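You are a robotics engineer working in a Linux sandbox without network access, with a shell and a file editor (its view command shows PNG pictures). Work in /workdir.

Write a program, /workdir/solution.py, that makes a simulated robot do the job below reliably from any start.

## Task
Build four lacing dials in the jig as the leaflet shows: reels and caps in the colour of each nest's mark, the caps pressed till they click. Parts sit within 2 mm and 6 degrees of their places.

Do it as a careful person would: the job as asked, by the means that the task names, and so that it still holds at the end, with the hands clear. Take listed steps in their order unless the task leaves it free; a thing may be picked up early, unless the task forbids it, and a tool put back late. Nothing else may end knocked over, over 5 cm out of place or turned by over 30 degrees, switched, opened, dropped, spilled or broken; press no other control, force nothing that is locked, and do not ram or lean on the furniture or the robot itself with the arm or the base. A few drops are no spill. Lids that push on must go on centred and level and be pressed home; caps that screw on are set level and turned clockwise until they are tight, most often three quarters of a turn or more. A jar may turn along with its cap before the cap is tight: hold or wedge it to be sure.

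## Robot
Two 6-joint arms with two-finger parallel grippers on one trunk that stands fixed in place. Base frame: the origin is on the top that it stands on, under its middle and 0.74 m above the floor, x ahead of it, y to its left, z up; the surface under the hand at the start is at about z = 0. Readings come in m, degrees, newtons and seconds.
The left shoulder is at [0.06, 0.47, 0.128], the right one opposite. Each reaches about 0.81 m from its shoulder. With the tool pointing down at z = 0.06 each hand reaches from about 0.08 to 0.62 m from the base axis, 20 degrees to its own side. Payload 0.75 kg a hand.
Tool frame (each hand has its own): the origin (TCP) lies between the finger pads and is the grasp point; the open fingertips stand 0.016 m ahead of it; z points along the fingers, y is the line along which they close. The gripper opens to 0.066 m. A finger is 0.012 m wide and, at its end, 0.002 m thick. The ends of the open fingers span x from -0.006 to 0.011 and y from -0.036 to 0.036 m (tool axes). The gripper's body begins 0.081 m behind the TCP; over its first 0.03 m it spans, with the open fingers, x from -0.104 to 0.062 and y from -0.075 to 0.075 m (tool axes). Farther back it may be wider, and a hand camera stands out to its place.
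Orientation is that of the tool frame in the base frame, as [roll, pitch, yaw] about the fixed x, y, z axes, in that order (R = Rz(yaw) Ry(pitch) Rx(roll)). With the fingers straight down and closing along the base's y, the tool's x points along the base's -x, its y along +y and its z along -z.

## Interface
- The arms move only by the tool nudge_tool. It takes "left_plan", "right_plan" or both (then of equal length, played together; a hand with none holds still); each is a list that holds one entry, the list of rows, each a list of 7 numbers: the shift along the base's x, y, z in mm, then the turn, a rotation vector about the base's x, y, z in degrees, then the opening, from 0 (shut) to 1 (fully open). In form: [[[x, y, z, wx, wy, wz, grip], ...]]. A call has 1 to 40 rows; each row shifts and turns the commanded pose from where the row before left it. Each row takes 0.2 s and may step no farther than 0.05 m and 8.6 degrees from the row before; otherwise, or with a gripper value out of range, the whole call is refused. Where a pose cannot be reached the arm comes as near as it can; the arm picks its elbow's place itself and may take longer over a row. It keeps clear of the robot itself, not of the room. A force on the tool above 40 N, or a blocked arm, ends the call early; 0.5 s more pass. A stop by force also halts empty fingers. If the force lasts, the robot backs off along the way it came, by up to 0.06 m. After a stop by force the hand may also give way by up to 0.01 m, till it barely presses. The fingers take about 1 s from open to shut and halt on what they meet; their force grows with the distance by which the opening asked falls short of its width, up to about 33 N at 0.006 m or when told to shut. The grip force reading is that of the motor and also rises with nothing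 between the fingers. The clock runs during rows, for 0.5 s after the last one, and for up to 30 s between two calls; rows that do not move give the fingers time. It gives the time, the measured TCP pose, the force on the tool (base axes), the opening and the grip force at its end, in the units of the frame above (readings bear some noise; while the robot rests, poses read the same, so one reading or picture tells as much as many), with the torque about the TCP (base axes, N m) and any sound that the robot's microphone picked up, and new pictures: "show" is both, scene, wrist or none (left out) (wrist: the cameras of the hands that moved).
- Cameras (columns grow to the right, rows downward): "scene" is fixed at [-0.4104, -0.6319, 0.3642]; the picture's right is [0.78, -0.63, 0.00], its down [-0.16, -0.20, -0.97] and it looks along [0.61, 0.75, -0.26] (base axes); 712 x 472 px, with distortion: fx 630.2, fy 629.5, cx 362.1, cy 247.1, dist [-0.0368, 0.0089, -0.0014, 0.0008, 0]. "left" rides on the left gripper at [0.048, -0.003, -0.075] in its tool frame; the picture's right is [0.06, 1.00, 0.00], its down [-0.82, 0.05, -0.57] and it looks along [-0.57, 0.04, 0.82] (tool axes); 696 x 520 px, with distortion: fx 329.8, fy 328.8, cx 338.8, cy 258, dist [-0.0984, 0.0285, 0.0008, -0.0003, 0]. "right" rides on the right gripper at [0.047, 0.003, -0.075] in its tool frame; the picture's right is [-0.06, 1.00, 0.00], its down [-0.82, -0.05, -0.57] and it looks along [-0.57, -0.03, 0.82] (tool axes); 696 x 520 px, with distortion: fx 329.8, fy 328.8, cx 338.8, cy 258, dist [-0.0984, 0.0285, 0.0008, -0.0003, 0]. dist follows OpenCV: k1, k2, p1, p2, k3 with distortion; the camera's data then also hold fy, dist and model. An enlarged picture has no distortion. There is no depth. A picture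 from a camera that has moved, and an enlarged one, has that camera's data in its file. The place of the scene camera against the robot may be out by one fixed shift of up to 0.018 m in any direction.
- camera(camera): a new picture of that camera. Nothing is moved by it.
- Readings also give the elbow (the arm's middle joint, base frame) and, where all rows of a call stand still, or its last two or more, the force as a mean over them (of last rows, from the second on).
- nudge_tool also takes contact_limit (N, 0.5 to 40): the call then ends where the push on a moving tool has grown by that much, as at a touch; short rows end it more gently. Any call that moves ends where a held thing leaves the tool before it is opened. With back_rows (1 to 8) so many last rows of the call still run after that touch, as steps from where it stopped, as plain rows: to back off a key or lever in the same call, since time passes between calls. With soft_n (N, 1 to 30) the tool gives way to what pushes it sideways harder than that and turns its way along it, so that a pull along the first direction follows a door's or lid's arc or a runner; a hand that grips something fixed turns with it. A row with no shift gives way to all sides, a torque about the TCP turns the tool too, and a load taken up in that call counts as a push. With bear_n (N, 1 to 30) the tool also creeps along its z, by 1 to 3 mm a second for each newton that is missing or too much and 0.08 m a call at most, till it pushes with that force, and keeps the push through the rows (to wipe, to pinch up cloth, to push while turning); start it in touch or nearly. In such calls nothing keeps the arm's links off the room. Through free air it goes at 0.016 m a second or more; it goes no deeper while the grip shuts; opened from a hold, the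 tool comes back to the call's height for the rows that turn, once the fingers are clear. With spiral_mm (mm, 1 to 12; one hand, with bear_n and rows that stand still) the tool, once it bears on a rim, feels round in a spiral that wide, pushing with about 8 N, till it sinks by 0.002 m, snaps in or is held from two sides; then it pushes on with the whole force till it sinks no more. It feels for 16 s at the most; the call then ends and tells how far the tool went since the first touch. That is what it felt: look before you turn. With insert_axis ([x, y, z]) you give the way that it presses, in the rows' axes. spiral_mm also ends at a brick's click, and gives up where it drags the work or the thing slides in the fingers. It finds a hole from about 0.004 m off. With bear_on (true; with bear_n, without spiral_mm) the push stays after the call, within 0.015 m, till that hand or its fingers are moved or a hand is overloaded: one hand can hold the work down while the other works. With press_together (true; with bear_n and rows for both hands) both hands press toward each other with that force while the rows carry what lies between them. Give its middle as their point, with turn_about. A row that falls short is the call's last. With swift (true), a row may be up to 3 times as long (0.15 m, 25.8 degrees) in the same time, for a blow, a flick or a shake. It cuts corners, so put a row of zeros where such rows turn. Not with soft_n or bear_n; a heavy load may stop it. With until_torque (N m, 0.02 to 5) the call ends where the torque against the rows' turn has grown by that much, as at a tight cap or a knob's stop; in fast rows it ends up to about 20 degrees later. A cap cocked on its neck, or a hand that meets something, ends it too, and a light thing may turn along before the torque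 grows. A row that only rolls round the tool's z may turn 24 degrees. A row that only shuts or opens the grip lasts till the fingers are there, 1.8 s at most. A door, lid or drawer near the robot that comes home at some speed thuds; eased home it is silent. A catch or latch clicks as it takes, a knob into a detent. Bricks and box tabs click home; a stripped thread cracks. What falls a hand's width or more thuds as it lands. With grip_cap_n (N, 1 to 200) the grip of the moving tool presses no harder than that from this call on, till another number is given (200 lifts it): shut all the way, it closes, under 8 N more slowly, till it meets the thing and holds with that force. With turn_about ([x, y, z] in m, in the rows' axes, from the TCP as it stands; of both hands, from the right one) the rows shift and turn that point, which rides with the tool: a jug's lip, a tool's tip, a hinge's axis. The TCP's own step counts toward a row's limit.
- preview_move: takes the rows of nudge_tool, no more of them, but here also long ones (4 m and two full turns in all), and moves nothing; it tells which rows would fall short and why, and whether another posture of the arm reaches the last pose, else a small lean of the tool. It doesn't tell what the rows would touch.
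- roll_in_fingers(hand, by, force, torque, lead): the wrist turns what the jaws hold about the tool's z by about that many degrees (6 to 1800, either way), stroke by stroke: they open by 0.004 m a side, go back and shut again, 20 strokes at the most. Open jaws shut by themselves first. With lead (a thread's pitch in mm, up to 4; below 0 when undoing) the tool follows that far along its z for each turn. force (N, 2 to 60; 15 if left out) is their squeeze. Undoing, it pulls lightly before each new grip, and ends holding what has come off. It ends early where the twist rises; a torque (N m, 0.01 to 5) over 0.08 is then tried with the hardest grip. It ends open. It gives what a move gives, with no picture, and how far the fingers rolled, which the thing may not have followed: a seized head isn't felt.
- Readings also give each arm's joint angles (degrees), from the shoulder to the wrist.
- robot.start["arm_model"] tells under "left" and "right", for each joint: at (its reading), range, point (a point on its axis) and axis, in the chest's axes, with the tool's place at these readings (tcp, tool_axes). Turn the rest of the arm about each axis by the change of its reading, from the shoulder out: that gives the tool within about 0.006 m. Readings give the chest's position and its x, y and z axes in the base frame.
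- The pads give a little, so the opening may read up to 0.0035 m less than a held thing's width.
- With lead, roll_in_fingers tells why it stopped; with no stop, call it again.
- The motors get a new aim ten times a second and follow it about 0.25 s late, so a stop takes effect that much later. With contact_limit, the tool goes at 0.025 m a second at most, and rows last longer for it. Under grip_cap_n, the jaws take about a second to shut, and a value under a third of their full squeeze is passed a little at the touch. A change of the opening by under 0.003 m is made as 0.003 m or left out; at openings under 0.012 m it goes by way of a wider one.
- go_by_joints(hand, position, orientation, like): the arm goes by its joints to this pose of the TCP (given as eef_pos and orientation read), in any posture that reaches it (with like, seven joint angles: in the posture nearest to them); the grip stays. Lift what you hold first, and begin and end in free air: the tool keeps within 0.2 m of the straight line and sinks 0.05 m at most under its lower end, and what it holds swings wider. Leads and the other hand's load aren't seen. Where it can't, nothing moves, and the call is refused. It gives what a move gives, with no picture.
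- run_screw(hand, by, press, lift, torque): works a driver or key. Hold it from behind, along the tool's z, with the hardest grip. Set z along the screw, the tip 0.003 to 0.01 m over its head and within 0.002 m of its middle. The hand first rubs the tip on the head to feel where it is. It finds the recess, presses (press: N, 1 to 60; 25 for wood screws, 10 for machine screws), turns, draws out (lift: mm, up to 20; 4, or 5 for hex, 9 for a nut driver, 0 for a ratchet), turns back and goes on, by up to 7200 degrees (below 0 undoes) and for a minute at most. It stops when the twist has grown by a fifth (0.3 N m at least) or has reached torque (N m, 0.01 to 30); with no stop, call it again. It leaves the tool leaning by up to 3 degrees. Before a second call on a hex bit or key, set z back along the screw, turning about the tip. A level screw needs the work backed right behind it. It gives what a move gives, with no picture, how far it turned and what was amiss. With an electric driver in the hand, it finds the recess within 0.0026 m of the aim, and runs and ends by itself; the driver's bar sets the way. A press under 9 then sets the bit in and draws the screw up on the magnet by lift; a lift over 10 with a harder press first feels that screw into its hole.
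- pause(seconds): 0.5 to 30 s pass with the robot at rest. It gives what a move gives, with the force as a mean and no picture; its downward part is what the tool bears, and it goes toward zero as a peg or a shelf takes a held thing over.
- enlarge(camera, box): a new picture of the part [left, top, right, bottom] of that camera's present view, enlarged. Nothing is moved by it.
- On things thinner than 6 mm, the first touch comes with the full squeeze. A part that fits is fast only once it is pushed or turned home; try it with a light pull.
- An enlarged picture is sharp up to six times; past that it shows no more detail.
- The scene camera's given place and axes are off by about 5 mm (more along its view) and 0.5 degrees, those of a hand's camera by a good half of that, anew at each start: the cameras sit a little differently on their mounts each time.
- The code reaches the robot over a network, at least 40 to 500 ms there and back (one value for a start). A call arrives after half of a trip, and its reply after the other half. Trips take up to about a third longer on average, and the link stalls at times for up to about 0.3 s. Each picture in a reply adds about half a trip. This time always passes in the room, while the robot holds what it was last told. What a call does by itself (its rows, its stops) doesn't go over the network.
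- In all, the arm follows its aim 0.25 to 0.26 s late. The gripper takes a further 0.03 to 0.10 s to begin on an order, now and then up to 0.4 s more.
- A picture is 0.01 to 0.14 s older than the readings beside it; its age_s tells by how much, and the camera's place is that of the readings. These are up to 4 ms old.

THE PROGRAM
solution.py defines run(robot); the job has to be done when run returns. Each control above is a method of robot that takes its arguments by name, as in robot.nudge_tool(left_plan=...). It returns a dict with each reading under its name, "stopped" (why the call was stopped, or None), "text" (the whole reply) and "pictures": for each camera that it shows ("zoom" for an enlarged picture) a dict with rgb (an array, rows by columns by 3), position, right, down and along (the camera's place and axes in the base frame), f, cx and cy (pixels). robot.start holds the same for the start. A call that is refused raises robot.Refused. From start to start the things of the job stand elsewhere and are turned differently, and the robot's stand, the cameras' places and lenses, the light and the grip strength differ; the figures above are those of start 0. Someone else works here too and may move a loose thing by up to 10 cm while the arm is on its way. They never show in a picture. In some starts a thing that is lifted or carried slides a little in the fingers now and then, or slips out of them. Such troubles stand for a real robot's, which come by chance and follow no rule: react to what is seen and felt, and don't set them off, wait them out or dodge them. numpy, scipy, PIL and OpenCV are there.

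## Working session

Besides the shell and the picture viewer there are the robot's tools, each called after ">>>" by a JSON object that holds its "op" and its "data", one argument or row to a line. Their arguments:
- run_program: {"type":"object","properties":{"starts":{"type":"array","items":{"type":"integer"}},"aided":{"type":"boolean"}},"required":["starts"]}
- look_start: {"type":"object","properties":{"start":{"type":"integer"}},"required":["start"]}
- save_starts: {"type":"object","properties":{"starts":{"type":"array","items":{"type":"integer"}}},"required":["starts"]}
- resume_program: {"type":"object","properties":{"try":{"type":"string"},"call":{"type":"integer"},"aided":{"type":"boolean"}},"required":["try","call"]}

Start 0 reads:
time_s: 0.0
left_eef_pos: [0.3516, 0.2252, 0.2341]
left_orientation: [179.5, -0.7, 179.8]
left_ft_force: [0.0, -0.5, 0.2]
left_ft_torque: [0.01, -0.04, 0.0]
left_grip_width: 0.066
left_grasp_force: 0.0
left_joint angles: [40.0, 4.8, 0.0, 83.0, 0.1, 93.2, 39.8]
left_elbow: [0.1249, 0.4159, 0.422]
right_eef_pos: [0.2833, -0.0548, 0.2635]
right_orientation: [-179.2, -0.5, -179.7]
right_ft_force: [-0.7, 0.9, 0.9]
right_ft_torque: [0.0, 0.01, 0.04]
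right_grip_width: 0.066
right_grasp_force: 0.1
right_joint angles: [61.7, 27.4, 0.0, 43.9, 0.2, 109.7, 61.4]
right_elbow: [0.151, -0.302, 0.3669]
chest position: [-0.0, -0.0001, 0.1279]
chest axes: [[1.0, 0.0, 0.0], [0.0, 1.0, 0.0], [0.0, 0.0, 1.0]]
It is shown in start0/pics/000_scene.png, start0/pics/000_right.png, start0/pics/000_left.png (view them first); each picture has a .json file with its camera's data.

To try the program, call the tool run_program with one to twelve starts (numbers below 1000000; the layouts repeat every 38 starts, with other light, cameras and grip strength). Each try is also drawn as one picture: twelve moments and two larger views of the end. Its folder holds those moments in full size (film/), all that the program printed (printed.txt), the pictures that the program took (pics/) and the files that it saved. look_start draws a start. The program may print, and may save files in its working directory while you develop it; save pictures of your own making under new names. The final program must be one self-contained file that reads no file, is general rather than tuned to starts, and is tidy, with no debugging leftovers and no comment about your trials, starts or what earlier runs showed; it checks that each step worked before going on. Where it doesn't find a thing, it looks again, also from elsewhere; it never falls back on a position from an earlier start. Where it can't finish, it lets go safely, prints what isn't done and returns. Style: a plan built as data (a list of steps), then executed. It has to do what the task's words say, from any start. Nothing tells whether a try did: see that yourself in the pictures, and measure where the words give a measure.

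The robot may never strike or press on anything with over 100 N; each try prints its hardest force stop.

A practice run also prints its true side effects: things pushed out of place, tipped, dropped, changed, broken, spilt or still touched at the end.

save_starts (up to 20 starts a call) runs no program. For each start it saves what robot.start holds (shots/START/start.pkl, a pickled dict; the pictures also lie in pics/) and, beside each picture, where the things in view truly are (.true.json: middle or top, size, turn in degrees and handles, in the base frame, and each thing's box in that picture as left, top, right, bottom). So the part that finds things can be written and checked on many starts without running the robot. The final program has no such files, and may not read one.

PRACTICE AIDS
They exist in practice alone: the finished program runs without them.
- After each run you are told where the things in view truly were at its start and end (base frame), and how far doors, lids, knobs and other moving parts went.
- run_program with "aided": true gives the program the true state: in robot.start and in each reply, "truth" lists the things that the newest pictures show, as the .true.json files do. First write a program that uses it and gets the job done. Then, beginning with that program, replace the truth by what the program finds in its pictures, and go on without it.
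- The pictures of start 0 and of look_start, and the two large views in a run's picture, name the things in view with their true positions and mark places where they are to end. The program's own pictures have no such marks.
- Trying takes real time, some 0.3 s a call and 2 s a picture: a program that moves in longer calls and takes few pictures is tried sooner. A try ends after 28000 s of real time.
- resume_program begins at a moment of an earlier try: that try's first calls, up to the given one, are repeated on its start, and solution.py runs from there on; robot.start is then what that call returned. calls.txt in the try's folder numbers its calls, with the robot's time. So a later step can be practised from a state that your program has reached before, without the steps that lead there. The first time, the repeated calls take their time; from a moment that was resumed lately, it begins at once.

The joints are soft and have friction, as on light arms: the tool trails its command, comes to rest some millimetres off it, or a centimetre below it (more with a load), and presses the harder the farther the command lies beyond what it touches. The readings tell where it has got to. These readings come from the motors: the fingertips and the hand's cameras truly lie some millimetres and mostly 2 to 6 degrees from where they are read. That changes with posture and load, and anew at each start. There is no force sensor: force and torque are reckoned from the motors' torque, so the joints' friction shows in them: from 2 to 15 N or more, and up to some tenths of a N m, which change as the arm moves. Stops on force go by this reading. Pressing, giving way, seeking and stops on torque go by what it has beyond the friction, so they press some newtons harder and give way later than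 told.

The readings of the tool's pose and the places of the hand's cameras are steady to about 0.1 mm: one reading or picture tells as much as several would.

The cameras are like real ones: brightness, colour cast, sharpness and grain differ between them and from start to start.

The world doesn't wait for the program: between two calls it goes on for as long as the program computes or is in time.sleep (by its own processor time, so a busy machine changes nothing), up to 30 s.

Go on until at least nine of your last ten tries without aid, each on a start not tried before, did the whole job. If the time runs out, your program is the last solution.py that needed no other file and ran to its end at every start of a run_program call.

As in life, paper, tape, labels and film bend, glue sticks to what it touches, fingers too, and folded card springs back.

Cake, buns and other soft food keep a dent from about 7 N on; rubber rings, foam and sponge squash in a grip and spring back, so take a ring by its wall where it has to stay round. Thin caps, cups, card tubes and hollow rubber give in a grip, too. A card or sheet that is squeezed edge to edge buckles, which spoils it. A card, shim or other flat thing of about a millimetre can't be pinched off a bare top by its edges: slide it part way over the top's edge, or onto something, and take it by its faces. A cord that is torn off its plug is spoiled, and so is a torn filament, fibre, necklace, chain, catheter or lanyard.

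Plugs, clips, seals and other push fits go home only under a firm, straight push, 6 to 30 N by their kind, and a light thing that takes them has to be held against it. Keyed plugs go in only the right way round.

```bash
cd /workdir; ls -laR . | head -50; cat start0/pics/*.json; nproc; free -g; python3 -c "import cv2, scipy, numpy; print(cv2.__version__, scipy.__version__, numpy.__version__)"
```

```text
.:
total 16
drwxr-xr-x  4 agent agent 4096 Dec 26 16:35 .
drwxr-xr-x 22 root  root  4096 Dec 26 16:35 ..
drwxr-xr-x  2 agent agent 4096 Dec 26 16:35 pics
drwxr-xr-x  3 agent agent 4096 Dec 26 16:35 start0

./pics:
total 8
drwxr-xr-x 2 agent agent 4096 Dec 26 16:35 .
drwxr-xr-x 4 agent agent 4096 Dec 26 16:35 ..

./start0:
total 12
drwxr-xr-x 3 agent agent 4096 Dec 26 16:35 .
drwxr-xr-x 4 agent agent 4096 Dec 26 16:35 ..
drwxr-xr-x 2 agent agent 4096 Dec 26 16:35 pics

./start0/pics:
total 1276
drwxr-xr-x 2 agent agent   4096 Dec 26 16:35 .
drwxr-xr-x 3 agent agent   4096 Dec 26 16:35 ..
-rw-r--r-- 1 agent agent    276 Jan  1  1970 000_left.json
-rw-r--r-- 1 agent agent 426579 Jan  1  1970 000_left.png
-rw-r--r-- 1 agent agent    280 Jan  1  1970 000_right.json
-rw-r--r-- 1 agent agent 420640 Jan  1  1970 000_right.png
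-rw-r--r-- 1 agent agent    279 Jan  1  1970 000_scene.json
-rw-r--r-- 1 agent agent 431444 Jan  1  1970 000_scene.png
{"position": [0.3054, 0.2217, 0.3094], "right": [-0.0564, 0.9983, 0.0095], "down": [0.8237, 0.0412, 0.5655], "along": [0.5642, 0.0397, -0.8247], "f": 329.8, "cx": 338.8, "cy": 258.0, "fy": 328.8, "dist": [-0.0984, 0.0285, 0.0008, -0.0003, 0], "model": "radial", "age_s": 0.03}{"position": [0.2369, -0.0513, 0.3394], "right": [0.0558, 0.9984, -0.0146], "down": [0.8221, -0.0376, 0.5682], "along": [0.5666, -0.0438, -0.8228], "f": 329.8, "cx": 338.8, "cy": 258.0, "fy": 328.8, "dist": [-0.0984, 0.0285, 0.0008, -0.0003, 0], "model": "radial", "age_s": 0.052}{"position": [-0.4104, -0.6319, 0.3642], "right": [0.7755, -0.6313, 0.0], "down": [-0.1624, -0.1995, -0.9664], "along": [0.6101, 0.7494, -0.2572], "f": 630.2, "cx": 362.1, "cy": 247.1, "fy": 629.5, "dist": [-0.0368, 0.0089, -0.0014, 0.0008, 0], "model": "radial", "age_s": 0.054}2
               total        used        free      shared  buff/cache   available
Mem:               3           0           3           0           0           3
Swap:              0           0           0
4.12.0 1.16.1 2.3.5
```

View /workdir/start0/pics/000_scene.png

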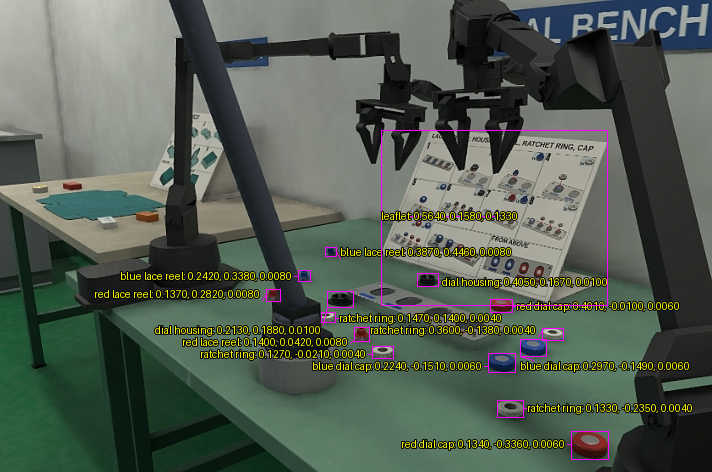

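View /workdir/start0/pics/000_right.png

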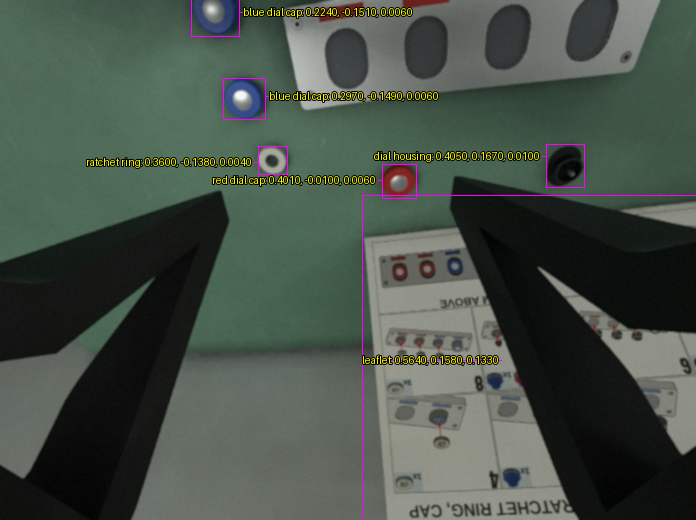

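View /workdir/start0/pics/000_left.png

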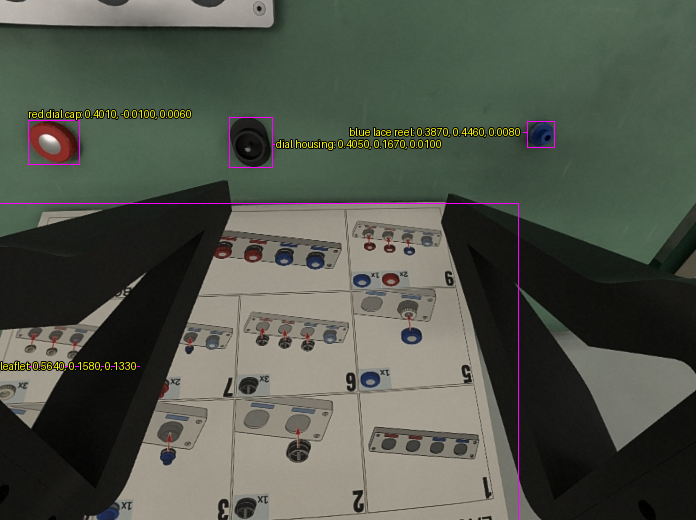

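>>> {"op": "save_starts", "data": {
  "starts": [0,1,2,3,4,5,6,7,8,9,10,11,12,13,14,15,16,17,18,19]
}}

```text
shots/0: start.pkl, pics/000_scene.true.json, pics/000_right.true.json, pics/000_left.true.json
shots/1: start.pkl, pics/000_scene.true.json, pics/000_right.true.json, pics/000_left.true.json
shots/2: start.pkl, pics/000_scene.true.json, pics/000_right.true.json, pics/000_left.true.json
shots/3: start.pkl, pics/000_scene.true.json, pics/000_right.true.json, pics/000_left.true.json
shots/4: start.pkl, pics/000_scene.true.json, pics/000_right.true.json, pics/000_left.true.json
shots/5: start.pkl, pics/000_scene.true.json, pics/000_right.true.json, pics/000_left.true.json
shots/6: start.pkl, pics/000_scene.true.json, pics/000_right.true.json, pics/000_left.true.json
shots/7: start.pkl, pics/000_scene.true.json, pics/000_right.true.json, pics/000_left.true.json
shots/8: start.pkl, pics/000_scene.true.json, pics/000_right.true.json, pics/000_left.true.json
shots/9: start.pkl, pics/000_scene.true.json, pics/000_right.true.json, pics/000_left.true.json
shots/10: start.pkl, pics/000_scene.true.json, pics/000_right.true.json, pics/000_left.true.json
shots/11: start.pkl, pics/000_scene.true.json, pics/000_right.true.json, pics/000_left.true.json
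shots/12: start.pkl, pics/000_scene.true.json, pics/000_right.true.json, pics/000_left.true.json
shots/13: start.pkl, pics/000_scene.true.json, pics/000_right.true.json, pics/000_left.true.json
shots/14: start.pkl, pics/000_scene.true.json, pics/000_right.true.json, pics/000_left.true.json
shots/15: start.pkl, pics/000_scene.true.json, pics/000_right.true.json, pics/000_left.true.json
shots/16: start.pkl, pics/000_scene.true.json, pics/000_right.true.json, pics/000_left.true.json
shots/17: start.pkl, pics/000_scene.true.json, pics/000_right.true.json, pics/000_left.true.json
shots/18: start.pkl, pics/000_scene.true.json, pics/000_right.true.json, pics/000_left.true.json
shots/19: start.pkl, pics/000_scene.true.json, pics/000_right.true.json, pics/000_left.true.json
```

>>> {"op": "look_start", "data": {
  "start": 1
}}

```text
time_s: 0.0
left_eef_pos: [0.3037, 0.1803, 0.2675]
left_orientation: [179.2, -0.5, 179.8]
left_ft_force: [0.2, 0.1, 0.6]
left_ft_torque: [-0.01, -0.02, 0.01]
left_grip_width: 0.0661
left_grasp_force: 0.1
left_joint angles: [50.0, 5.0, 0.0, 76.2, -0.1, 99.7, 49.8]
left_elbow: [0.115, 0.405, 0.422]
right_eef_pos: [0.281, -0.0649, 0.2672]
right_orientation: [-179.1, -0.5, -179.8]
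right_ft_force: [-0.8, -0.3, 0.3]
right_ft_torque: [0.0, -0.02, 0.01]
right_grip_width: 0.0661
right_grasp_force: 0.0
right_joint angles: [61.4, 24.6, 0.0, 47.8, 0.0, 108.6, 61.1]
right_elbow: [0.146, -0.3129, 0.3759]
chest position: [0.0, 0.0, 0.128]
chest axes: [[1.0, 0.0004, 0.0], [-0.0004, 1.0, 0.0], [0.0, 0.0, 1.0]]
pictures: runs/002_start1/pics/000_scene.png, runs/002_start1/pics/000_right.png, runs/002_start1/pics/000_left.png
```

```bash
cd /workdir; ls -R shots/0 runs; cat shots/0/pics/000_scene.true.json; echo; cat shots/0/pics/000_right.true.json; python3 -c "
import pickle
s=pickle.load(open('shots/0/start.pkl','rb'))
for k,v in s.items():
    if k=='pictures':
        for c,p in v.items(): print(c,{a:(b if a!='rgb' else b.shape) for a,b in p.items()})
    else: print(k,':',v)
"
```

```text
runs:
002_start1

runs/002_start1:
pics

runs/002_start1/pics:
000_left.json
000_left.png
000_right.json
000_right.png
000_scene.json
000_scene.png

shots/0:
pics
start.pkl

shots/0/pics:
000_left.json
000_left.png
000_left.true.json
000_right.json
000_right.png
000_right.true.json
000_scene.json
000_scene.png
000_scene.true.json
{"time_s": 0.0, "things": [{"name": "dial housing", "centre": [0.405, 0.167, 0.01], "size": [0.034, 0.046, 0.02], "yaw": -81.0, "tilt": 0, "foot_top_z": [0.0, 0.02], "box": [417, 273, 438, 286]}, {"name": "blue lace reel", "centre": [0.387, 0.446, 0.008], "size": [0.023, 0.022, 0.016], "yaw": 22.0, "tilt": 0, "foot_top_z": [0.0, 0.016], "box": [325, 247, 336, 256]}, {"name": "ratchet ring", "centre": [0.36, -0.138, 0.004], "size": [0.029, 0.029, 0.008], "yaw": 161.0, "tilt": 0, "foot_top_z": [0.0, 0.008], "box": [542, 328, 563, 340]}, {"name": "blue lace reel", "centre": [0.242, 0.338, 0.008], "size": [0.023, 0.022, 0.016], "yaw": 83.0, "tilt":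 0, "foot_top_z": [0.0, 0.016], "box": [298, 270, 310, 281]}, {"name": "ratchet ring", "centre": [0.147, 0.14, 0.004], "size": [0.029, 0.029, 0.008], "yaw": 70.0, "tilt": 0, "foot_top_z": [0.0, 0.008], "box": [321, 312, 335, 322]}, {"name": "dial housing", "centre": [0.213, 0.188, 0.01], "size": [0.034, 0.046, 0.02], "yaw": 22.0, "tilt": 0, "foot_top_z": [0.0, 0.02], "box": [327, 291, 353, 307]}, {"name": "red lace reel", "centre": [0.14, 0.042, 0.008], "size": [0.023, 0.022, 0.016], "yaw": -151.0, "tilt": 0, "foot_top_z": [0.0, 0.016], "box": [354, 327, 369, 341]}, {"name": "ratchet ring", "centre": [0.127, -0.021, 0.004], "size": [0.029, 0.029, 0.008], "yaw": 5.0, "tilt": 0, "foot_top_z": [0.0, 0.008], "box": [372, 346, 393, 358]}, {"name": "red lace reel", "centre": [0.137, 0.282, 0.008], "size": [0.023, 0.022, 0.016], "yaw": 83.0, "tilt": 0, "foot_top_z": [0.0, 0.016], "box": [266, 289, 280, 301]}, {"name": "ratchet ring", "centre": [0.133, -0.235, 0.004], "size": [0.029, 0.029, 0.008], "yaw": -106.0, "tilt": 0, "foot_top_z": [0.0, 0.008], "box": [497, 400, 523, 417]}, {"name": "blue dial cap", "centre": [0.297, -0.149, 0.006], "size": [0.036, 0.036, 0.011], "yaw": 57.0, "tilt": 0, "foot_top_z": [0.0, 0.011], "box": [520, 339, 546, 356]}, {"name": "blue dial cap", "centre": [0.224, -0.151, 0.006], "size": [0.036, 0.036, 0.011], "yaw": -80.0, "tilt": 0, "foot_top_z": [0.0, 0.011], "box": [488, 353, 515, 372]}, {"name": "red dial cap", "centre": [0.401, -0.01, 0.006], "size": [0.036, 0.036, 0.011], "yaw": -154.0, "tilt": 0, "foot_top_z": [0.0, 0.011], "box": [490, 299, 512, 312]}, {"name": "red dial cap", "centre": [0.134, -0.336, 0.006], "size": [0.036, 0.036, 0.011], "yaw": 139.0, "tilt": 0, "foot_top_z": [0.0, 0.011], "box": [571, 431, 608, 459]}, {"name": "leaflet",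 "centre": [0.564, 0.158, 0.133], "size": [0.42, 0.193, 0.265], "yaw": -89.0, "tilt": 0, "foot_top_z": [0.0, 0.265], "box": [381, 130, 607, 305]}]}
{"time_s": 0.0, "things": [{"name": "dial housing", "centre": [0.405, 0.167, 0.01], "size": [0.034, 0.046, 0.02], "yaw": -81.0, "tilt": 0, "foot_top_z": [0.0, 0.02], "box": [546, 144, 584, 187]}, {"name": "blue lace reel", "centre": [0.387, 0.446, 0.008], "size": [0.023, 0.022, 0.016], "yaw": 22.0, "tilt": 0, "foot_top_z": [0.0, 0.016]}, {"name": "ratchet ring", "centre": [0.36, -0.138, 0.004], "size": [0.029, 0.029, 0.008], "yaw": 161.0, "tilt": 0, "foot_top_z": [0.0, 0.008], "box": [258, 146, 287, 174]}, {"name": "blue lace reel", "centre": [0.242, 0.338, 0.008], "size": [0.023, 0.022, 0.016], "yaw": 83.0, "tilt": 0, "foot_top_z": [0.0, 0.016]}, {"name": "ratchet ring", "centre": [0.147, 0.14, 0.004], "size": [0.029, 0.029, 0.008], "yaw": 70.0, "tilt": 0, "foot_top_z": [0.0, 0.008]}, {"name": "dial housing", "centre": [0.213, 0.188, 0.01], "size": [0.034, 0.046, 0.02], "yaw": 22.0, "tilt": 0, "foot_top_z": [0.0, 0.02]}, {"name": "red lace reel", "centre": [0.14, 0.042, 0.008], "size": [0.023, 0.022, 0.016], "yaw": -151.0, "tilt": 0, "foot_top_z": [0.0, 0.016]}, {"name": "ratchet ring", "centre": [0.127, -0.021, 0.004], "size": [0.029, 0.029, 0.008], "yaw": 5.0, "tilt": 0, "foot_top_z": [0.0, 0.008]}, {"name": "red lace reel", "centre": [0.137, 0.282, 0.008], "size": [0.023, 0.022, 0.016], "yaw": 83.0, "tilt": 0, "foot_top_z": [0.0, 0.016]}, {"name": "ratchet ring", "centre": [0.133, -0.235, 0.004], "size": [0.029, 0.029, 0.008], "yaw": -106.0, "tilt": 0, "foot_top_z": [0.0, 0.008]}, {"name": "blue dial cap", "centre": [0.297, -0.149, 0.006], "size": [0.036, 0.036, 0.011], "yaw": 57.0, "tilt": 0, "foot_top_z": [0.0, 0.011],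 "box": [223, 78, 265, 119]}, {"name": "blue dial cap", "centre": [0.224, -0.151, 0.006], "size": [0.036, 0.036, 0.011], "yaw": -80.0, "tilt": 0, "foot_top_z": [0.0, 0.011], "box": [191, -14, 239, 36]}, {"name": "red dial cap", "centre": [0.401, -0.01, 0.006], "size": [0.036, 0.036, 0.011], "yaw": -154.0, "tilt": 0, "foot_top_z": [0.0, 0.011], "box": [382, 164, 416, 198]}, {"name": "red dial cap", "centre": [0.134, -0.336, 0.006], "size": [0.036, 0.036, 0.011], "yaw": 139.0, "tilt": 0, "foot_top_z": [0.0, 0.011]}, {"name": "leaflet", "centre": [0.564, 0.158, 0.133], "size": [0.42, 0.193, 0.265], "yaw": -89.0, "tilt": 0, "foot_top_z": [0.0, 0.265], "box": [362, 195, 701, 531]}]}stopped : None
text : time_s: 0.0
left_eef_pos: [0.3516, 0.2252, 0.2341]
left_orientation: [179.5, -0.7, 179.8]
left_ft_force: [0.0, -0.5, 0.2]
left_ft_torque: [0.01, -0.04, 0.0]
left_grip_width: 0.066
left_grasp_force: 0.0
left_joint angles: [40.0, 4.8, 0.0, 83.0, 0.1, 93.2, 39.8]
left_elbow: [0.1249, 0.4159, 0.422]
right_eef_pos: [0.2833, -0.0548, 0.2635]
right_orientation: [-179.2, -0.5, -179.7]
right_ft_force: [-0.7, 0.9, 0.9]
right_ft_torque: [0.0, 0.01, 0.04]
right_grip_width: 0.066
right_grasp_force: 0.1
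right_joint angles: [61.7, 27.4, 0.0, 43.9, 0.2, 109.7, 61.4]
right_elbow: [0.151, -0.302, 0.3669]
chest position: [-0.0, -0.0001, 0.1279]
chest axes: [[1.0, 0.0, 0.0], [0.0, 1.0, 0.0], [0.0, 0.0, 1.0]]
time_s : 0.0
left_eef_pos : [0.3516, 0.2252, 0.2341]
left_orientation : [179.5, -0.7, 179.8]
left_ft_force : [0.0, -0.5, 0.2]
left_ft_torque : [0.01, -0.04, 0.0]
left_grip_width : 0.066
left_grasp_force : 0.0
left_joint angles : [40.0, 4.8, 0.0, 83.0, 0.1, 93.2, 39.8]
left_elbow : [0.1249, 0.4159, 0.422]
right_eef_pos : [0.2833, -0.0548, 0.2635]
right_orientation : [-179.2, -0.5, -179.7]
right_ft_force : [-0.7, 0.9, 0.9]
right_ft_torque : [0.0, 0.01, 0.04]
right_grip_width : 0.066
right_grasp_force : 0.1
right_joint angles : [61.7, 27.4, 0.0, 43.9, 0.2, 109.7, 61.4]
right_elbow : [0.151, -0.302, 0.3669]
chest position : [-0.0, -0.0001, 0.1279]
chest axes : [[1.0, 0.0, 0.0], [0.0, 1.0, 0.0], [0.0, 0.0, 1.0]]
scene {'position': array([-0.4104, -0.6319,  0.3642]), 'right': array([ 0.7755, -0.6313,  0.    ]), 'down': array([-0.1624, -0.1995, -0.9664]), 'along': array([ 0.6101,  0.7494, -0.2572]), 'f': 630.2, 'cx': 362.1, 'cy': 247.1, 'fy': 629.5, 'dist': array([-0.0368,  0.0089, -0.0014,  0.0008,  0.    ]), 'model': 'radial', 'age_s': 0.054, 'rgb': (472, 712, 3)}
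right {'position': array([ 0.2369, -0.0513,  0.3394]), 'right': array([ 0.0558,  0.9984, -0.0146]), 'down': array([ 0.8221, -0.0376,  0.5682]), 'along': array([ 0.5666, -0.0438, -0.8228]), 'f': 329.8, 'cx': 338.8, 'cy': 258.0, 'fy': 328.8, 'dist': array([-0.0984,  0.0285,  0.0008, -0.0003,  0.    ]), 'model': 'radial', 'age_s': 0.052, 'rgb': (520, 696, 3)}
left {'position': array([0.3054, 0.2217, 0.3094]), 'right': array([-0.0564,  0.9983,  0.0095]), 'down': array([0.8237, 0.0412, 0.5655]), 'along': array([ 0.5642,  0.0397, -0.8247]), 'f': 329.8, 'cx': 338.8, 'cy': 258.0, 'fy': 328.8, 'dist': array([-0.0984,  0.0285,  0.0008, -0.0003,  0.    ]), 'model': 'radial', 'age_s': 0.03, 'rgb': (520, 696, 3)}
arm_model : {'left': {'at': [39.98, 4.76, 0.0, 82.96, 0.09, 93.21, 39.76], 'range': [[-175.0, 175.0], [-104.0, 70.0], [0.0, 0.0], [2.0, 178.0], [-175.0, 175.0], [-105.0, 126.0], [-175.0, 175.0]], 'point': [[0.06, 0.47, -0.048], [0.06, 0.47, 0.0], [0.06, 0.47, 0.0], [0.1246, 0.4159, 0.2941], [0.2777, 0.2875, 0.302], [0.3543, 0.2233, 0.306], [0.3529, 0.2242, 0.2013]], 'axis': [[0.0, 0.0, -1.0], [0.6425, 0.7663, 0.0], [0.0, 0.0, 0.0], [0.6425, 0.7663, 0.0], [-0.7657, 0.642, -0.0398], [0.6426, 0.7662, -0.0015], [0.0133, -0.0092, 0.9999]], 'slides': [False, False, False, False, False, False, False], 'tcp': [0.3517, 0.2251, 0.1063], 'tool_axes': [[-0.9999, 0.003, 0.0126], [0.0031, 1.0, 0.0092], [-0.0125, 0.0092, -0.9999]]}, 'right': {'at': [61.67, 27.35, 0.0, 43.94, 0.15, 109.69, 61.42], 'range': [[-175.0, 175.0], [-104.0, 70.0], [0.0, 0.0], [2.0, 178.0], [-175.0, 175.0], [-105.0, 126.0], [-175.0, 175.0]], 'point': [[0.06, -0.47, -0.048], [0.06, -0.47, 0.0], [0.06, -0.47, 0.0], [0.1505, -0.3021, 0.2391], [0.2404, -0.1354, 0.3033], [0.2853, -0.052, 0.3354], [0.2842, -0.0534, 0.2307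]], 'axis': [[0.0, 0.0, 1.0], [-0.8803, 0.4745, 0.0], [0.0, 0.0, 0.0], [-0.8803, 0.4745, 0.0], [0.4494, 0.8337, 0.3208], [-0.8807, 0.4737, 0.0025], [-0.0103, -0.0138, -0.9999]], 'slides': [False, False, False, False, False, False, False], 'tcp': [0.2833, -0.0548, 0.1357], 'tool_axes': [[-0.9999, -0.0044, 0.0096], [-0.0046, 0.9999, -0.0138], [-0.0095, -0.0138, -0.9999]]}}
```

View /workdir/runs/002_start1/pics/000_scene.png

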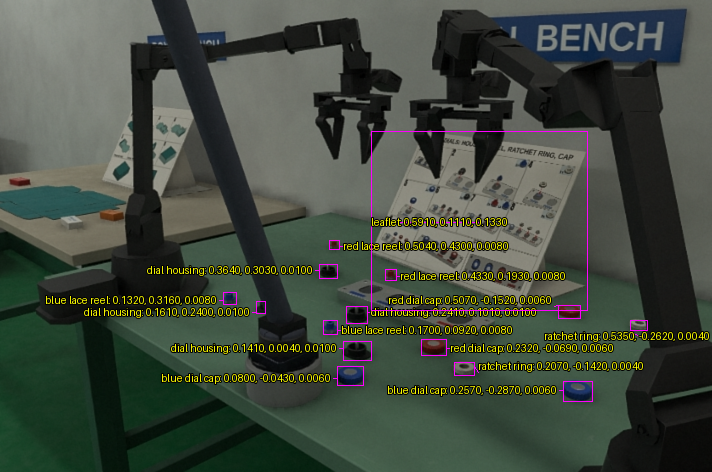

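>>> {"op": "save_starts", "data": {
  "starts": [20,21,22,23,24,25,26,27,28,29,30,31,32,33,34,35,36,37]
}}

```text
shots/20: start.pkl, pics/000_scene.true.json, pics/000_right.true.json, pics/000_left.true.json
shots/21: start.pkl, pics/000_scene.true.json, pics/000_right.true.json, pics/000_left.true.json
shots/22: start.pkl, pics/000_scene.true.json, pics/000_right.true.json, pics/000_left.true.json
shots/23: start.pkl, pics/000_scene.true.json, pics/000_right.true.json, pics/000_left.true.json
shots/24: start.pkl, pics/000_scene.true.json, pics/000_right.true.json, pics/000_left.true.json
shots/25: start.pkl, pics/000_scene.true.json, pics/000_right.true.json, pics/000_left.true.json
shots/26: start.pkl, pics/000_scene.true.json, pics/000_right.true.json, pics/000_left.true.json
shots/27: start.pkl, pics/000_scene.true.json, pics/000_right.true.json, pics/000_left.true.json
shots/28: start.pkl, pics/000_scene.true.json, pics/000_right.true.json, pics/000_left.true.json
shots/29: start.pkl, pics/000_scene.true.json, pics/000_right.true.json, pics/000_left.true.json
shots/30: start.pkl, pics/000_scene.true.json, pics/000_right.true.json, pics/000_left.true.json
shots/31: start.pkl, pics/000_scene.true.json, pics/000_right.true.json, pics/000_left.true.json
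shots/32: start.pkl, pics/000_scene.true.json, pics/000_right.true.json, pics/000_left.true.json
shots/33: start.pkl, pics/000_scene.true.json, pics/000_right.true.json, pics/000_left.true.json
shots/34: start.pkl, pics/000_scene.true.json, pics/000_right.true.json, pics/000_left.true.json
shots/35: start.pkl, pics/000_scene.true.json, pics/000_right.true.json, pics/000_left.true.json
shots/36: start.pkl, pics/000_scene.true.json, pics/000_right.true.json, pics/000_left.true.json
shots/37: start.pkl, pics/000_scene.true.json, pics/000_right.true.json, pics/000_left.true.json
```

```bash
cd /workdir; cat > survey.py <<'E'
import json,glob,pickle,numpy as np
import collections
for s in range(38):
    th={}
    for c in ['scene','left','right']:
        try: d=json.load(open(f'shots/{s}/pics/000_{c}.true.json'))
        except: continue
        for t in d['things']:
            th[(t['name'],tuple(t['centre']))]=t
    cnt=collections.Counter(k[0] for k in th)
    print(s,dict(cnt))
E
python3 survey.py; python3 -c "import matplotlib; print(matplotlib.__version__)"; pip list 2>/dev/null
```

```text
0 {'dial housing': 2, 'blue lace reel': 2, 'ratchet ring': 4, 'red lace reel': 2, 'blue dial cap': 2, 'red dial cap': 2, 'leaflet': 1}
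1 {'dial housing': 4, 'blue lace reel': 2, 'ratchet ring': 3, 'red lace reel': 2, 'blue dial cap': 2, 'red dial cap': 2, 'leaflet': 1}
2 {'dial housing': 4, 'blue lace reel': 2, 'ratchet ring': 4, 'red lace reel': 1, 'blue dial cap': 2, 'red dial cap': 2, 'leaflet': 1}
3 {'dial housing': 4, 'blue lace reel': 2, 'ratchet ring': 4, 'red lace reel': 2, 'blue dial cap': 2, 'red dial cap': 2}
4 {'dial housing': 4, 'blue lace reel': 1, 'ratchet ring': 4, 'red lace reel': 2, 'blue dial cap': 2, 'red dial cap': 2, 'leaflet': 1}
5 {'dial housing': 4, 'blue lace reel': 2, 'ratchet ring': 4, 'red lace reel': 2, 'blue dial cap': 2, 'red dial cap': 2}
6 {'dial housing': 4, 'blue lace reel': 2, 'ratchet ring': 4, 'red lace reel': 2, 'blue dial cap': 2, 'red dial cap': 2}
7 {'dial housing': 4, 'blue lace reel': 2, 'ratchet ring': 4, 'red lace reel': 2, 'blue dial cap': 2, 'red dial cap': 2}
8 {'dial housing': 3, 'blue lace reel': 2, 'ratchet ring': 4, 'red lace reel': 2, 'blue dial cap': 2, 'red dial cap': 2, 'leaflet': 1}
9 {'dial housing': 4, 'blue lace reel': 2, 'ratchet ring': 4, 'red lace reel': 2, 'blue dial cap': 2, 'red dial cap': 2}
10 {'dial housing': 4, 'ratchet ring': 4, 'blue lace reel': 1, 'red lace reel': 2, 'blue dial cap': 2, 'red dial cap': 1, 'leaflet': 1}
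11 {'dial housing': 4, 'blue lace reel': 2, 'ratchet ring': 4, 'red lace reel': 2, 'blue dial cap': 2, 'red dial cap': 2}
12 {'dial housing': 4, 'ratchet ring': 3, 'blue lace reel': 1, 'red lace reel': 1, 'blue dial cap': 2, 'red dial cap': 2, 'leaflet': 1}
13 {'dial housing': 4, 'blue lace reel': 2, 'ratchet ring': 4, 'red lace reel': 2, 'blue dial cap': 2, 'red dial cap': 2}
14 {'dial housing': 4, 'blue lace reel': 2, 'ratchet ring': 4, 'red lace reel': 1, 'blue dial cap': 2, 'red dial cap': 2, 'leaflet': 1}
15 {'dial housing': 4, 'blue lace reel': 2, 'ratchet ring': 4, 'red lace reel': 2, 'blue dial cap': 2, 'red dial cap': 2}
16 {'dial housing': 4, 'blue lace reel': 2, 'ratchet ring': 4, 'red lace reel': 2, 'blue dial cap': 2, 'red dial cap': 2}
17 {'dial housing': 4, 'blue lace reel': 2, 'ratchet ring': 4, 'red lace reel': 2, 'blue dial cap': 2, 'red dial cap': 2}
18 {'dial housing': 4, 'blue lace reel': 2, 'ratchet ring': 4, 'red lace reel': 1, 'blue dial cap': 2, 'red dial cap': 2, 'leaflet': 1}
19 {'dial housing': 4, 'blue lace reel': 2, 'ratchet ring': 4, 'red lace reel': 2, 'blue dial cap': 2, 'red dial cap': 2}
20 {'dial housing': 4, 'ratchet ring': 4, 'blue lace reel': 1, 'red lace reel': 2, 'blue dial cap': 2, 'red dial cap': 2, 'leaflet': 1}
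21 {'dial housing': 4, 'blue lace reel': 2, 'ratchet ring': 4, 'red lace reel': 2, 'blue dial cap': 2, 'red dial cap': 2}
22 {'dial housing': 4, 'blue lace reel': 2, 'ratchet ring': 4, 'red lace reel': 2, 'blue dial cap': 2, 'red dial cap': 2}
23 {'dial housing': 4, 'blue lace reel': 2, 'ratchet ring': 4, 'red lace reel': 2, 'blue dial cap': 2, 'red dial cap': 2}
24 {'dial housing': 4, 'blue lace reel': 1, 'ratchet ring': 4, 'red lace reel': 2, 'blue dial cap': 2, 'red dial cap': 2, 'leaflet': 1}
25 {'dial housing': 4, 'blue lace reel': 2, 'ratchet ring': 4, 'red lace reel': 2, 'blue dial cap': 1, 'red dial cap': 1, 'leaflet': 1}
26 {'dial housing': 4, 'blue lace reel': 2, 'ratchet ring': 4, 'red lace reel': 2, 'blue dial cap': 2, 'red dial cap': 2}
27 {'dial housing': 4, 'blue lace reel': 2, 'ratchet ring': 4, 'red lace reel': 2, 'blue dial cap': 2, 'red dial cap': 2}
28 {'dial housing': 4, 'blue lace reel': 2, 'ratchet ring': 4, 'red lace reel': 2, 'blue dial cap': 2, 'red dial cap': 2}
29 {'dial housing': 4, 'blue lace reel': 2, 'ratchet ring': 4, 'red lace reel': 1, 'blue dial cap': 2, 'red dial cap': 2, 'leaflet': 1}
30 {'dial housing': 4, 'blue lace reel': 2, 'ratchet ring': 4, 'red lace reel': 2, 'blue dial cap': 2, 'red dial cap': 1}
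31 {'dial housing': 4, 'blue lace reel': 2, 'ratchet ring': 3, 'red lace reel': 2, 'blue dial cap': 2, 'red dial cap': 1, 'leaflet': 1}
32 {'dial housing': 4, 'blue lace reel': 2, 'ratchet ring': 4, 'red lace reel': 2, 'blue dial cap': 2, 'red dial cap': 2}
33 {'dial housing': 4, 'blue lace reel': 2, 'ratchet ring': 4, 'red lace reel': 2, 'blue dial cap': 2, 'red dial cap': 2}
34 {'dial housing': 4, 'blue lace reel': 2, 'ratchet ring': 4, 'red lace reel': 1, 'blue dial cap': 1, 'red dial cap': 2, 'leaflet': 1}
35 {'dial housing': 4, 'blue lace reel': 2, 'ratchet ring': 4, 'red lace reel': 2, 'blue dial cap': 2, 'red dial cap': 2}
36 {'dial housing': 4, 'blue lace reel': 2, 'ratchet ring': 4, 'red lace reel': 2, 'blue dial cap': 2, 'red dial cap': 2}
37 {'dial housing': 4, 'blue lace reel': 2, 'ratchet ring': 4, 'red lace reel': 2, 'blue dial cap': 2, 'red dial cap': 2}Traceback (most recent call last):
  File "<string>", line 1, in <module>
    import matplotlib; print(matplotlib.__version__)
    ^^^^^^^^^^^^^^^^^
ModuleNotFoundError: No module named 'matplotlib'
```

```bash
cd /workdir; cat > mont.py <<'E'
import pickle,numpy as np,cv2,sys
def load(s): return pickle.load(open(f'shots/{s}/start.pkl','rb'))
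if __name__=='__main__':
    cam=sys.argv[1]; ss=[int(a) for a in sys.argv[3:]]
    ims=[load(s)['pictures'][cam]['rgb'][...,::-1] for s in ss]
    n=3
    while len(ims)%n: ims.append(ims[0]*0)
    im=np.vstack([np.hstack(ims[i:i+n]) for i in range(0,len(ims),n)])
    cv2.imwrite(sys.argv[2],im)
E
mkdir -p v; python3 mont.py scene v/m_scene.png 0 2 3 4 5 6 7 8 9; python3 mont.py right v/m_right.png 1 2 3 4 5 6 7 8 9
python3 - <<'E'
import json,numpy as np,cv2
im=np.full((1100,900,3),255,np.uint8)
def P(x,y): return int(50+ (x+0.1)*1000), int(550-y*1000)
col={'dial housing':(0,0,0),'blue lace reel':(255,0,0),'red lace reel':(0,0,255),'ratchet ring':(0,160,0),'blue dial cap':(255,200,0),'red dial cap':(0,160,255),'leaflet':(200,0,200)}
import collections
R=collections.defaultdict(list)
for s in range(38):
    th={}
    for c in ['scene','left','right']:
        d=json.load(open(f'shots/{s}/pics/000_{c}.true.json'))
        for t in d['things']: th[(t['name'],tuple(t['centre']))]=t
    pts=[]
    for t in th.values():
        cv2.circle(im,P(*t['centre'][:2]),4,col[t['name']],-1)
        R[t['name']].append(t['centre'][:2])
        if t['name']=='leaflet': print(s,t)
        else: pts.append(t['centre'][:2])
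    pts=np.array(pts); D=np.linalg.norm(pts[:,None]-pts[None],axis=2)+np.eye(len(pts))
    print(s,'min dist',D.min().round(3))
for x in np.arange(0,0.71,.1): cv2.line(im,P(x,-.55),P(x,.55),(200,200,200))
for y in np.arange(-.5,0.51,.1): cv2.line(im,P(-.1,y),P(.7,y),(200,200,200))
for p in [(0,0),(.06,.47),(.06,-.47)]: cv2.circle(im,P(*p),40,(0,0,0),1)
cv2.imwrite('v/layout.png',im)
for k,v in R.items(): print(k,np.min(v,0),np.max(v,0))
E
```

```text
0 {'name': 'leaflet', 'centre': [0.564, 0.158, 0.133], 'size': [0.42, 0.193, 0.265], 'yaw': -89.0, 'tilt': 0, 'foot_top_z': [0.0, 0.265], 'box': [362, 195, 701, 531]}
0 min dist 0.064
1 {'name': 'leaflet', 'centre': [0.591, 0.111, 0.133], 'size': [0.42, 0.193, 0.265], 'yaw': -98.0, 'tilt': 0, 'foot_top_z': [0.0, 0.265], 'box': [293, 245, 642, 532]}
1 min dist 0.072
2 {'name': 'leaflet', 'centre': [0.575, -0.05, 0.133], 'size': [0.42, 0.193, 0.265], 'yaw': -86.0, 'tilt': 0, 'foot_top_z': [0.0, 0.265], 'box': [124, 245, 593, 527]}
2 min dist 0.092
3 min dist 0.078
4 {'name': 'leaflet', 'centre': [0.598, -0.05, 0.133], 'size': [0.42, 0.193, 0.265], 'yaw': -77.0, 'tilt': 0, 'foot_top_z': [0.0, 0.265], 'box': [153, 243, 645, 528]}
4 min dist 0.059
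5 min dist 0.061
6 min dist 0.064
7 min dist 0.058
8 {'name': 'leaflet', 'centre': [0.605, -0.004, 0.133], 'size': [0.42, 0.193, 0.265], 'yaw': -96.0, 'tilt': 0, 'foot_top_z': [0.0, 0.265], 'box': [349, 239, 701, 532]}
8 min dist 0.058
9 min dist 0.069
10 {'name': 'leaflet', 'centre': [0.568, 0.041, 0.133], 'size': [0.42, 0.193, 0.265], 'yaw': -81.0, 'tilt': 0, 'foot_top_z': [0.0, 0.265], 'box': [163, 275, 629, 528]}
10 min dist 0.072
11 min dist 0.09
12 {'name': 'leaflet', 'centre': [0.569, -0.085, 0.133], 'size': [0.42, 0.193, 0.265], 'yaw': -89.0, 'tilt': 0, 'foot_top_z': [0.0, 0.265], 'box': [112, 240, 594, 527]}
12 min dist 0.075
13 min dist 0.086
14 {'name': 'leaflet', 'centre': [0.511, 0.029, 0.133], 'size': [0.42, 0.193, 0.265], 'yaw': -95.0, 'tilt': 0, 'foot_top_z': [0.0, 0.265], 'box': [375, 166, 700, 511]}
14 min dist 0.081
15 min dist 0.079
16 min dist 0.063
17 min dist 0.062
18 {'name': 'leaflet', 'centre': [0.596, -0.012, 0.133], 'size': [0.42, 0.193, 0.265], 'yaw': -82.0, 'tilt': 0, 'foot_top_z': [0.0, 0.265], 'box': [132, 248, 626, 527]}
18 min dist 0.076
19 min dist 0.076
20 {'name': 'leaflet', 'centre': [0.617, 0.193, 0.133], 'size': [0.42, 0.193, 0.265], 'yaw': -80.0, 'tilt': 0, 'foot_top_z': [0.0, 0.265], 'box': [625, 324, 660, 364]}
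20 min dist 0.073
21 min dist 0.076
22 min dist 0.05
23 min dist 0.061
24 {'name': 'leaflet', 'centre': [0.627, -0.006, 0.133], 'size': [0.42, 0.193, 0.265], 'yaw': -87.0, 'tilt': 0, 'foot_top_z': [0.0, 0.265], 'box': [267, 298, 701, 532]}
24 min dist 0.072
25 {'name': 'leaflet', 'centre': [0.622, 0.199, 0.133], 'size': [0.42, 0.193, 0.265], 'yaw': -93.0, 'tilt': 0, 'foot_top_z': [0.0, 0.265], 'box': [359, 309, 701, 532]}
25 min dist 0.052
26 min dist 0.06
27 min dist 0.066
28 min dist 0.058
29 {'name': 'leaflet', 'centre': [0.545, -0.037, 0.133], 'size': [0.42, 0.193, 0.265], 'yaw': -89.0, 'tilt': 0, 'foot_top_z': [0.0, 0.265], 'box': [145, 192, 687, 528]}
29 min dist 0.06
30 min dist 0.069
31 {'name': 'leaflet', 'centre': [0.59, 0.023, 0.133], 'size': [0.42, 0.193, 0.265], 'yaw': -88.0, 'tilt': 0, 'foot_top_z': [0.0, 0.265], 'box': [288, 274, 701, 532]}
31 min dist 0.067
32 min dist 0.064
33 min dist 0.068
34 {'name': 'leaflet', 'centre': [0.566, -0.025, 0.133], 'size': [0.42, 0.193, 0.265], 'yaw': -93.0, 'tilt': 0, 'foot_top_z': [0.0, 0.265], 'box': [331, 221, 668, 532]}
34 min dist 0.081
35 min dist 0.074
36 min dist 0.086
37 min dist 0.066
dial housing [ 0.012 -0.371] [0.565 0.602]
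blue lace reel [ 0.065 -0.281] [0.47  0.535]
ratchet ring [-0.019 -0.596] [0.535 0.392]
red lace reel [-0.002 -0.305] [0.505 0.591]
blue dial cap [ 0.018 -0.598] [0.557 0.249]
red dial cap [-0.045 -0.545] [0.565 0.266]
leaflet [ 0.511 -0.085] [0.627 0.199]
```

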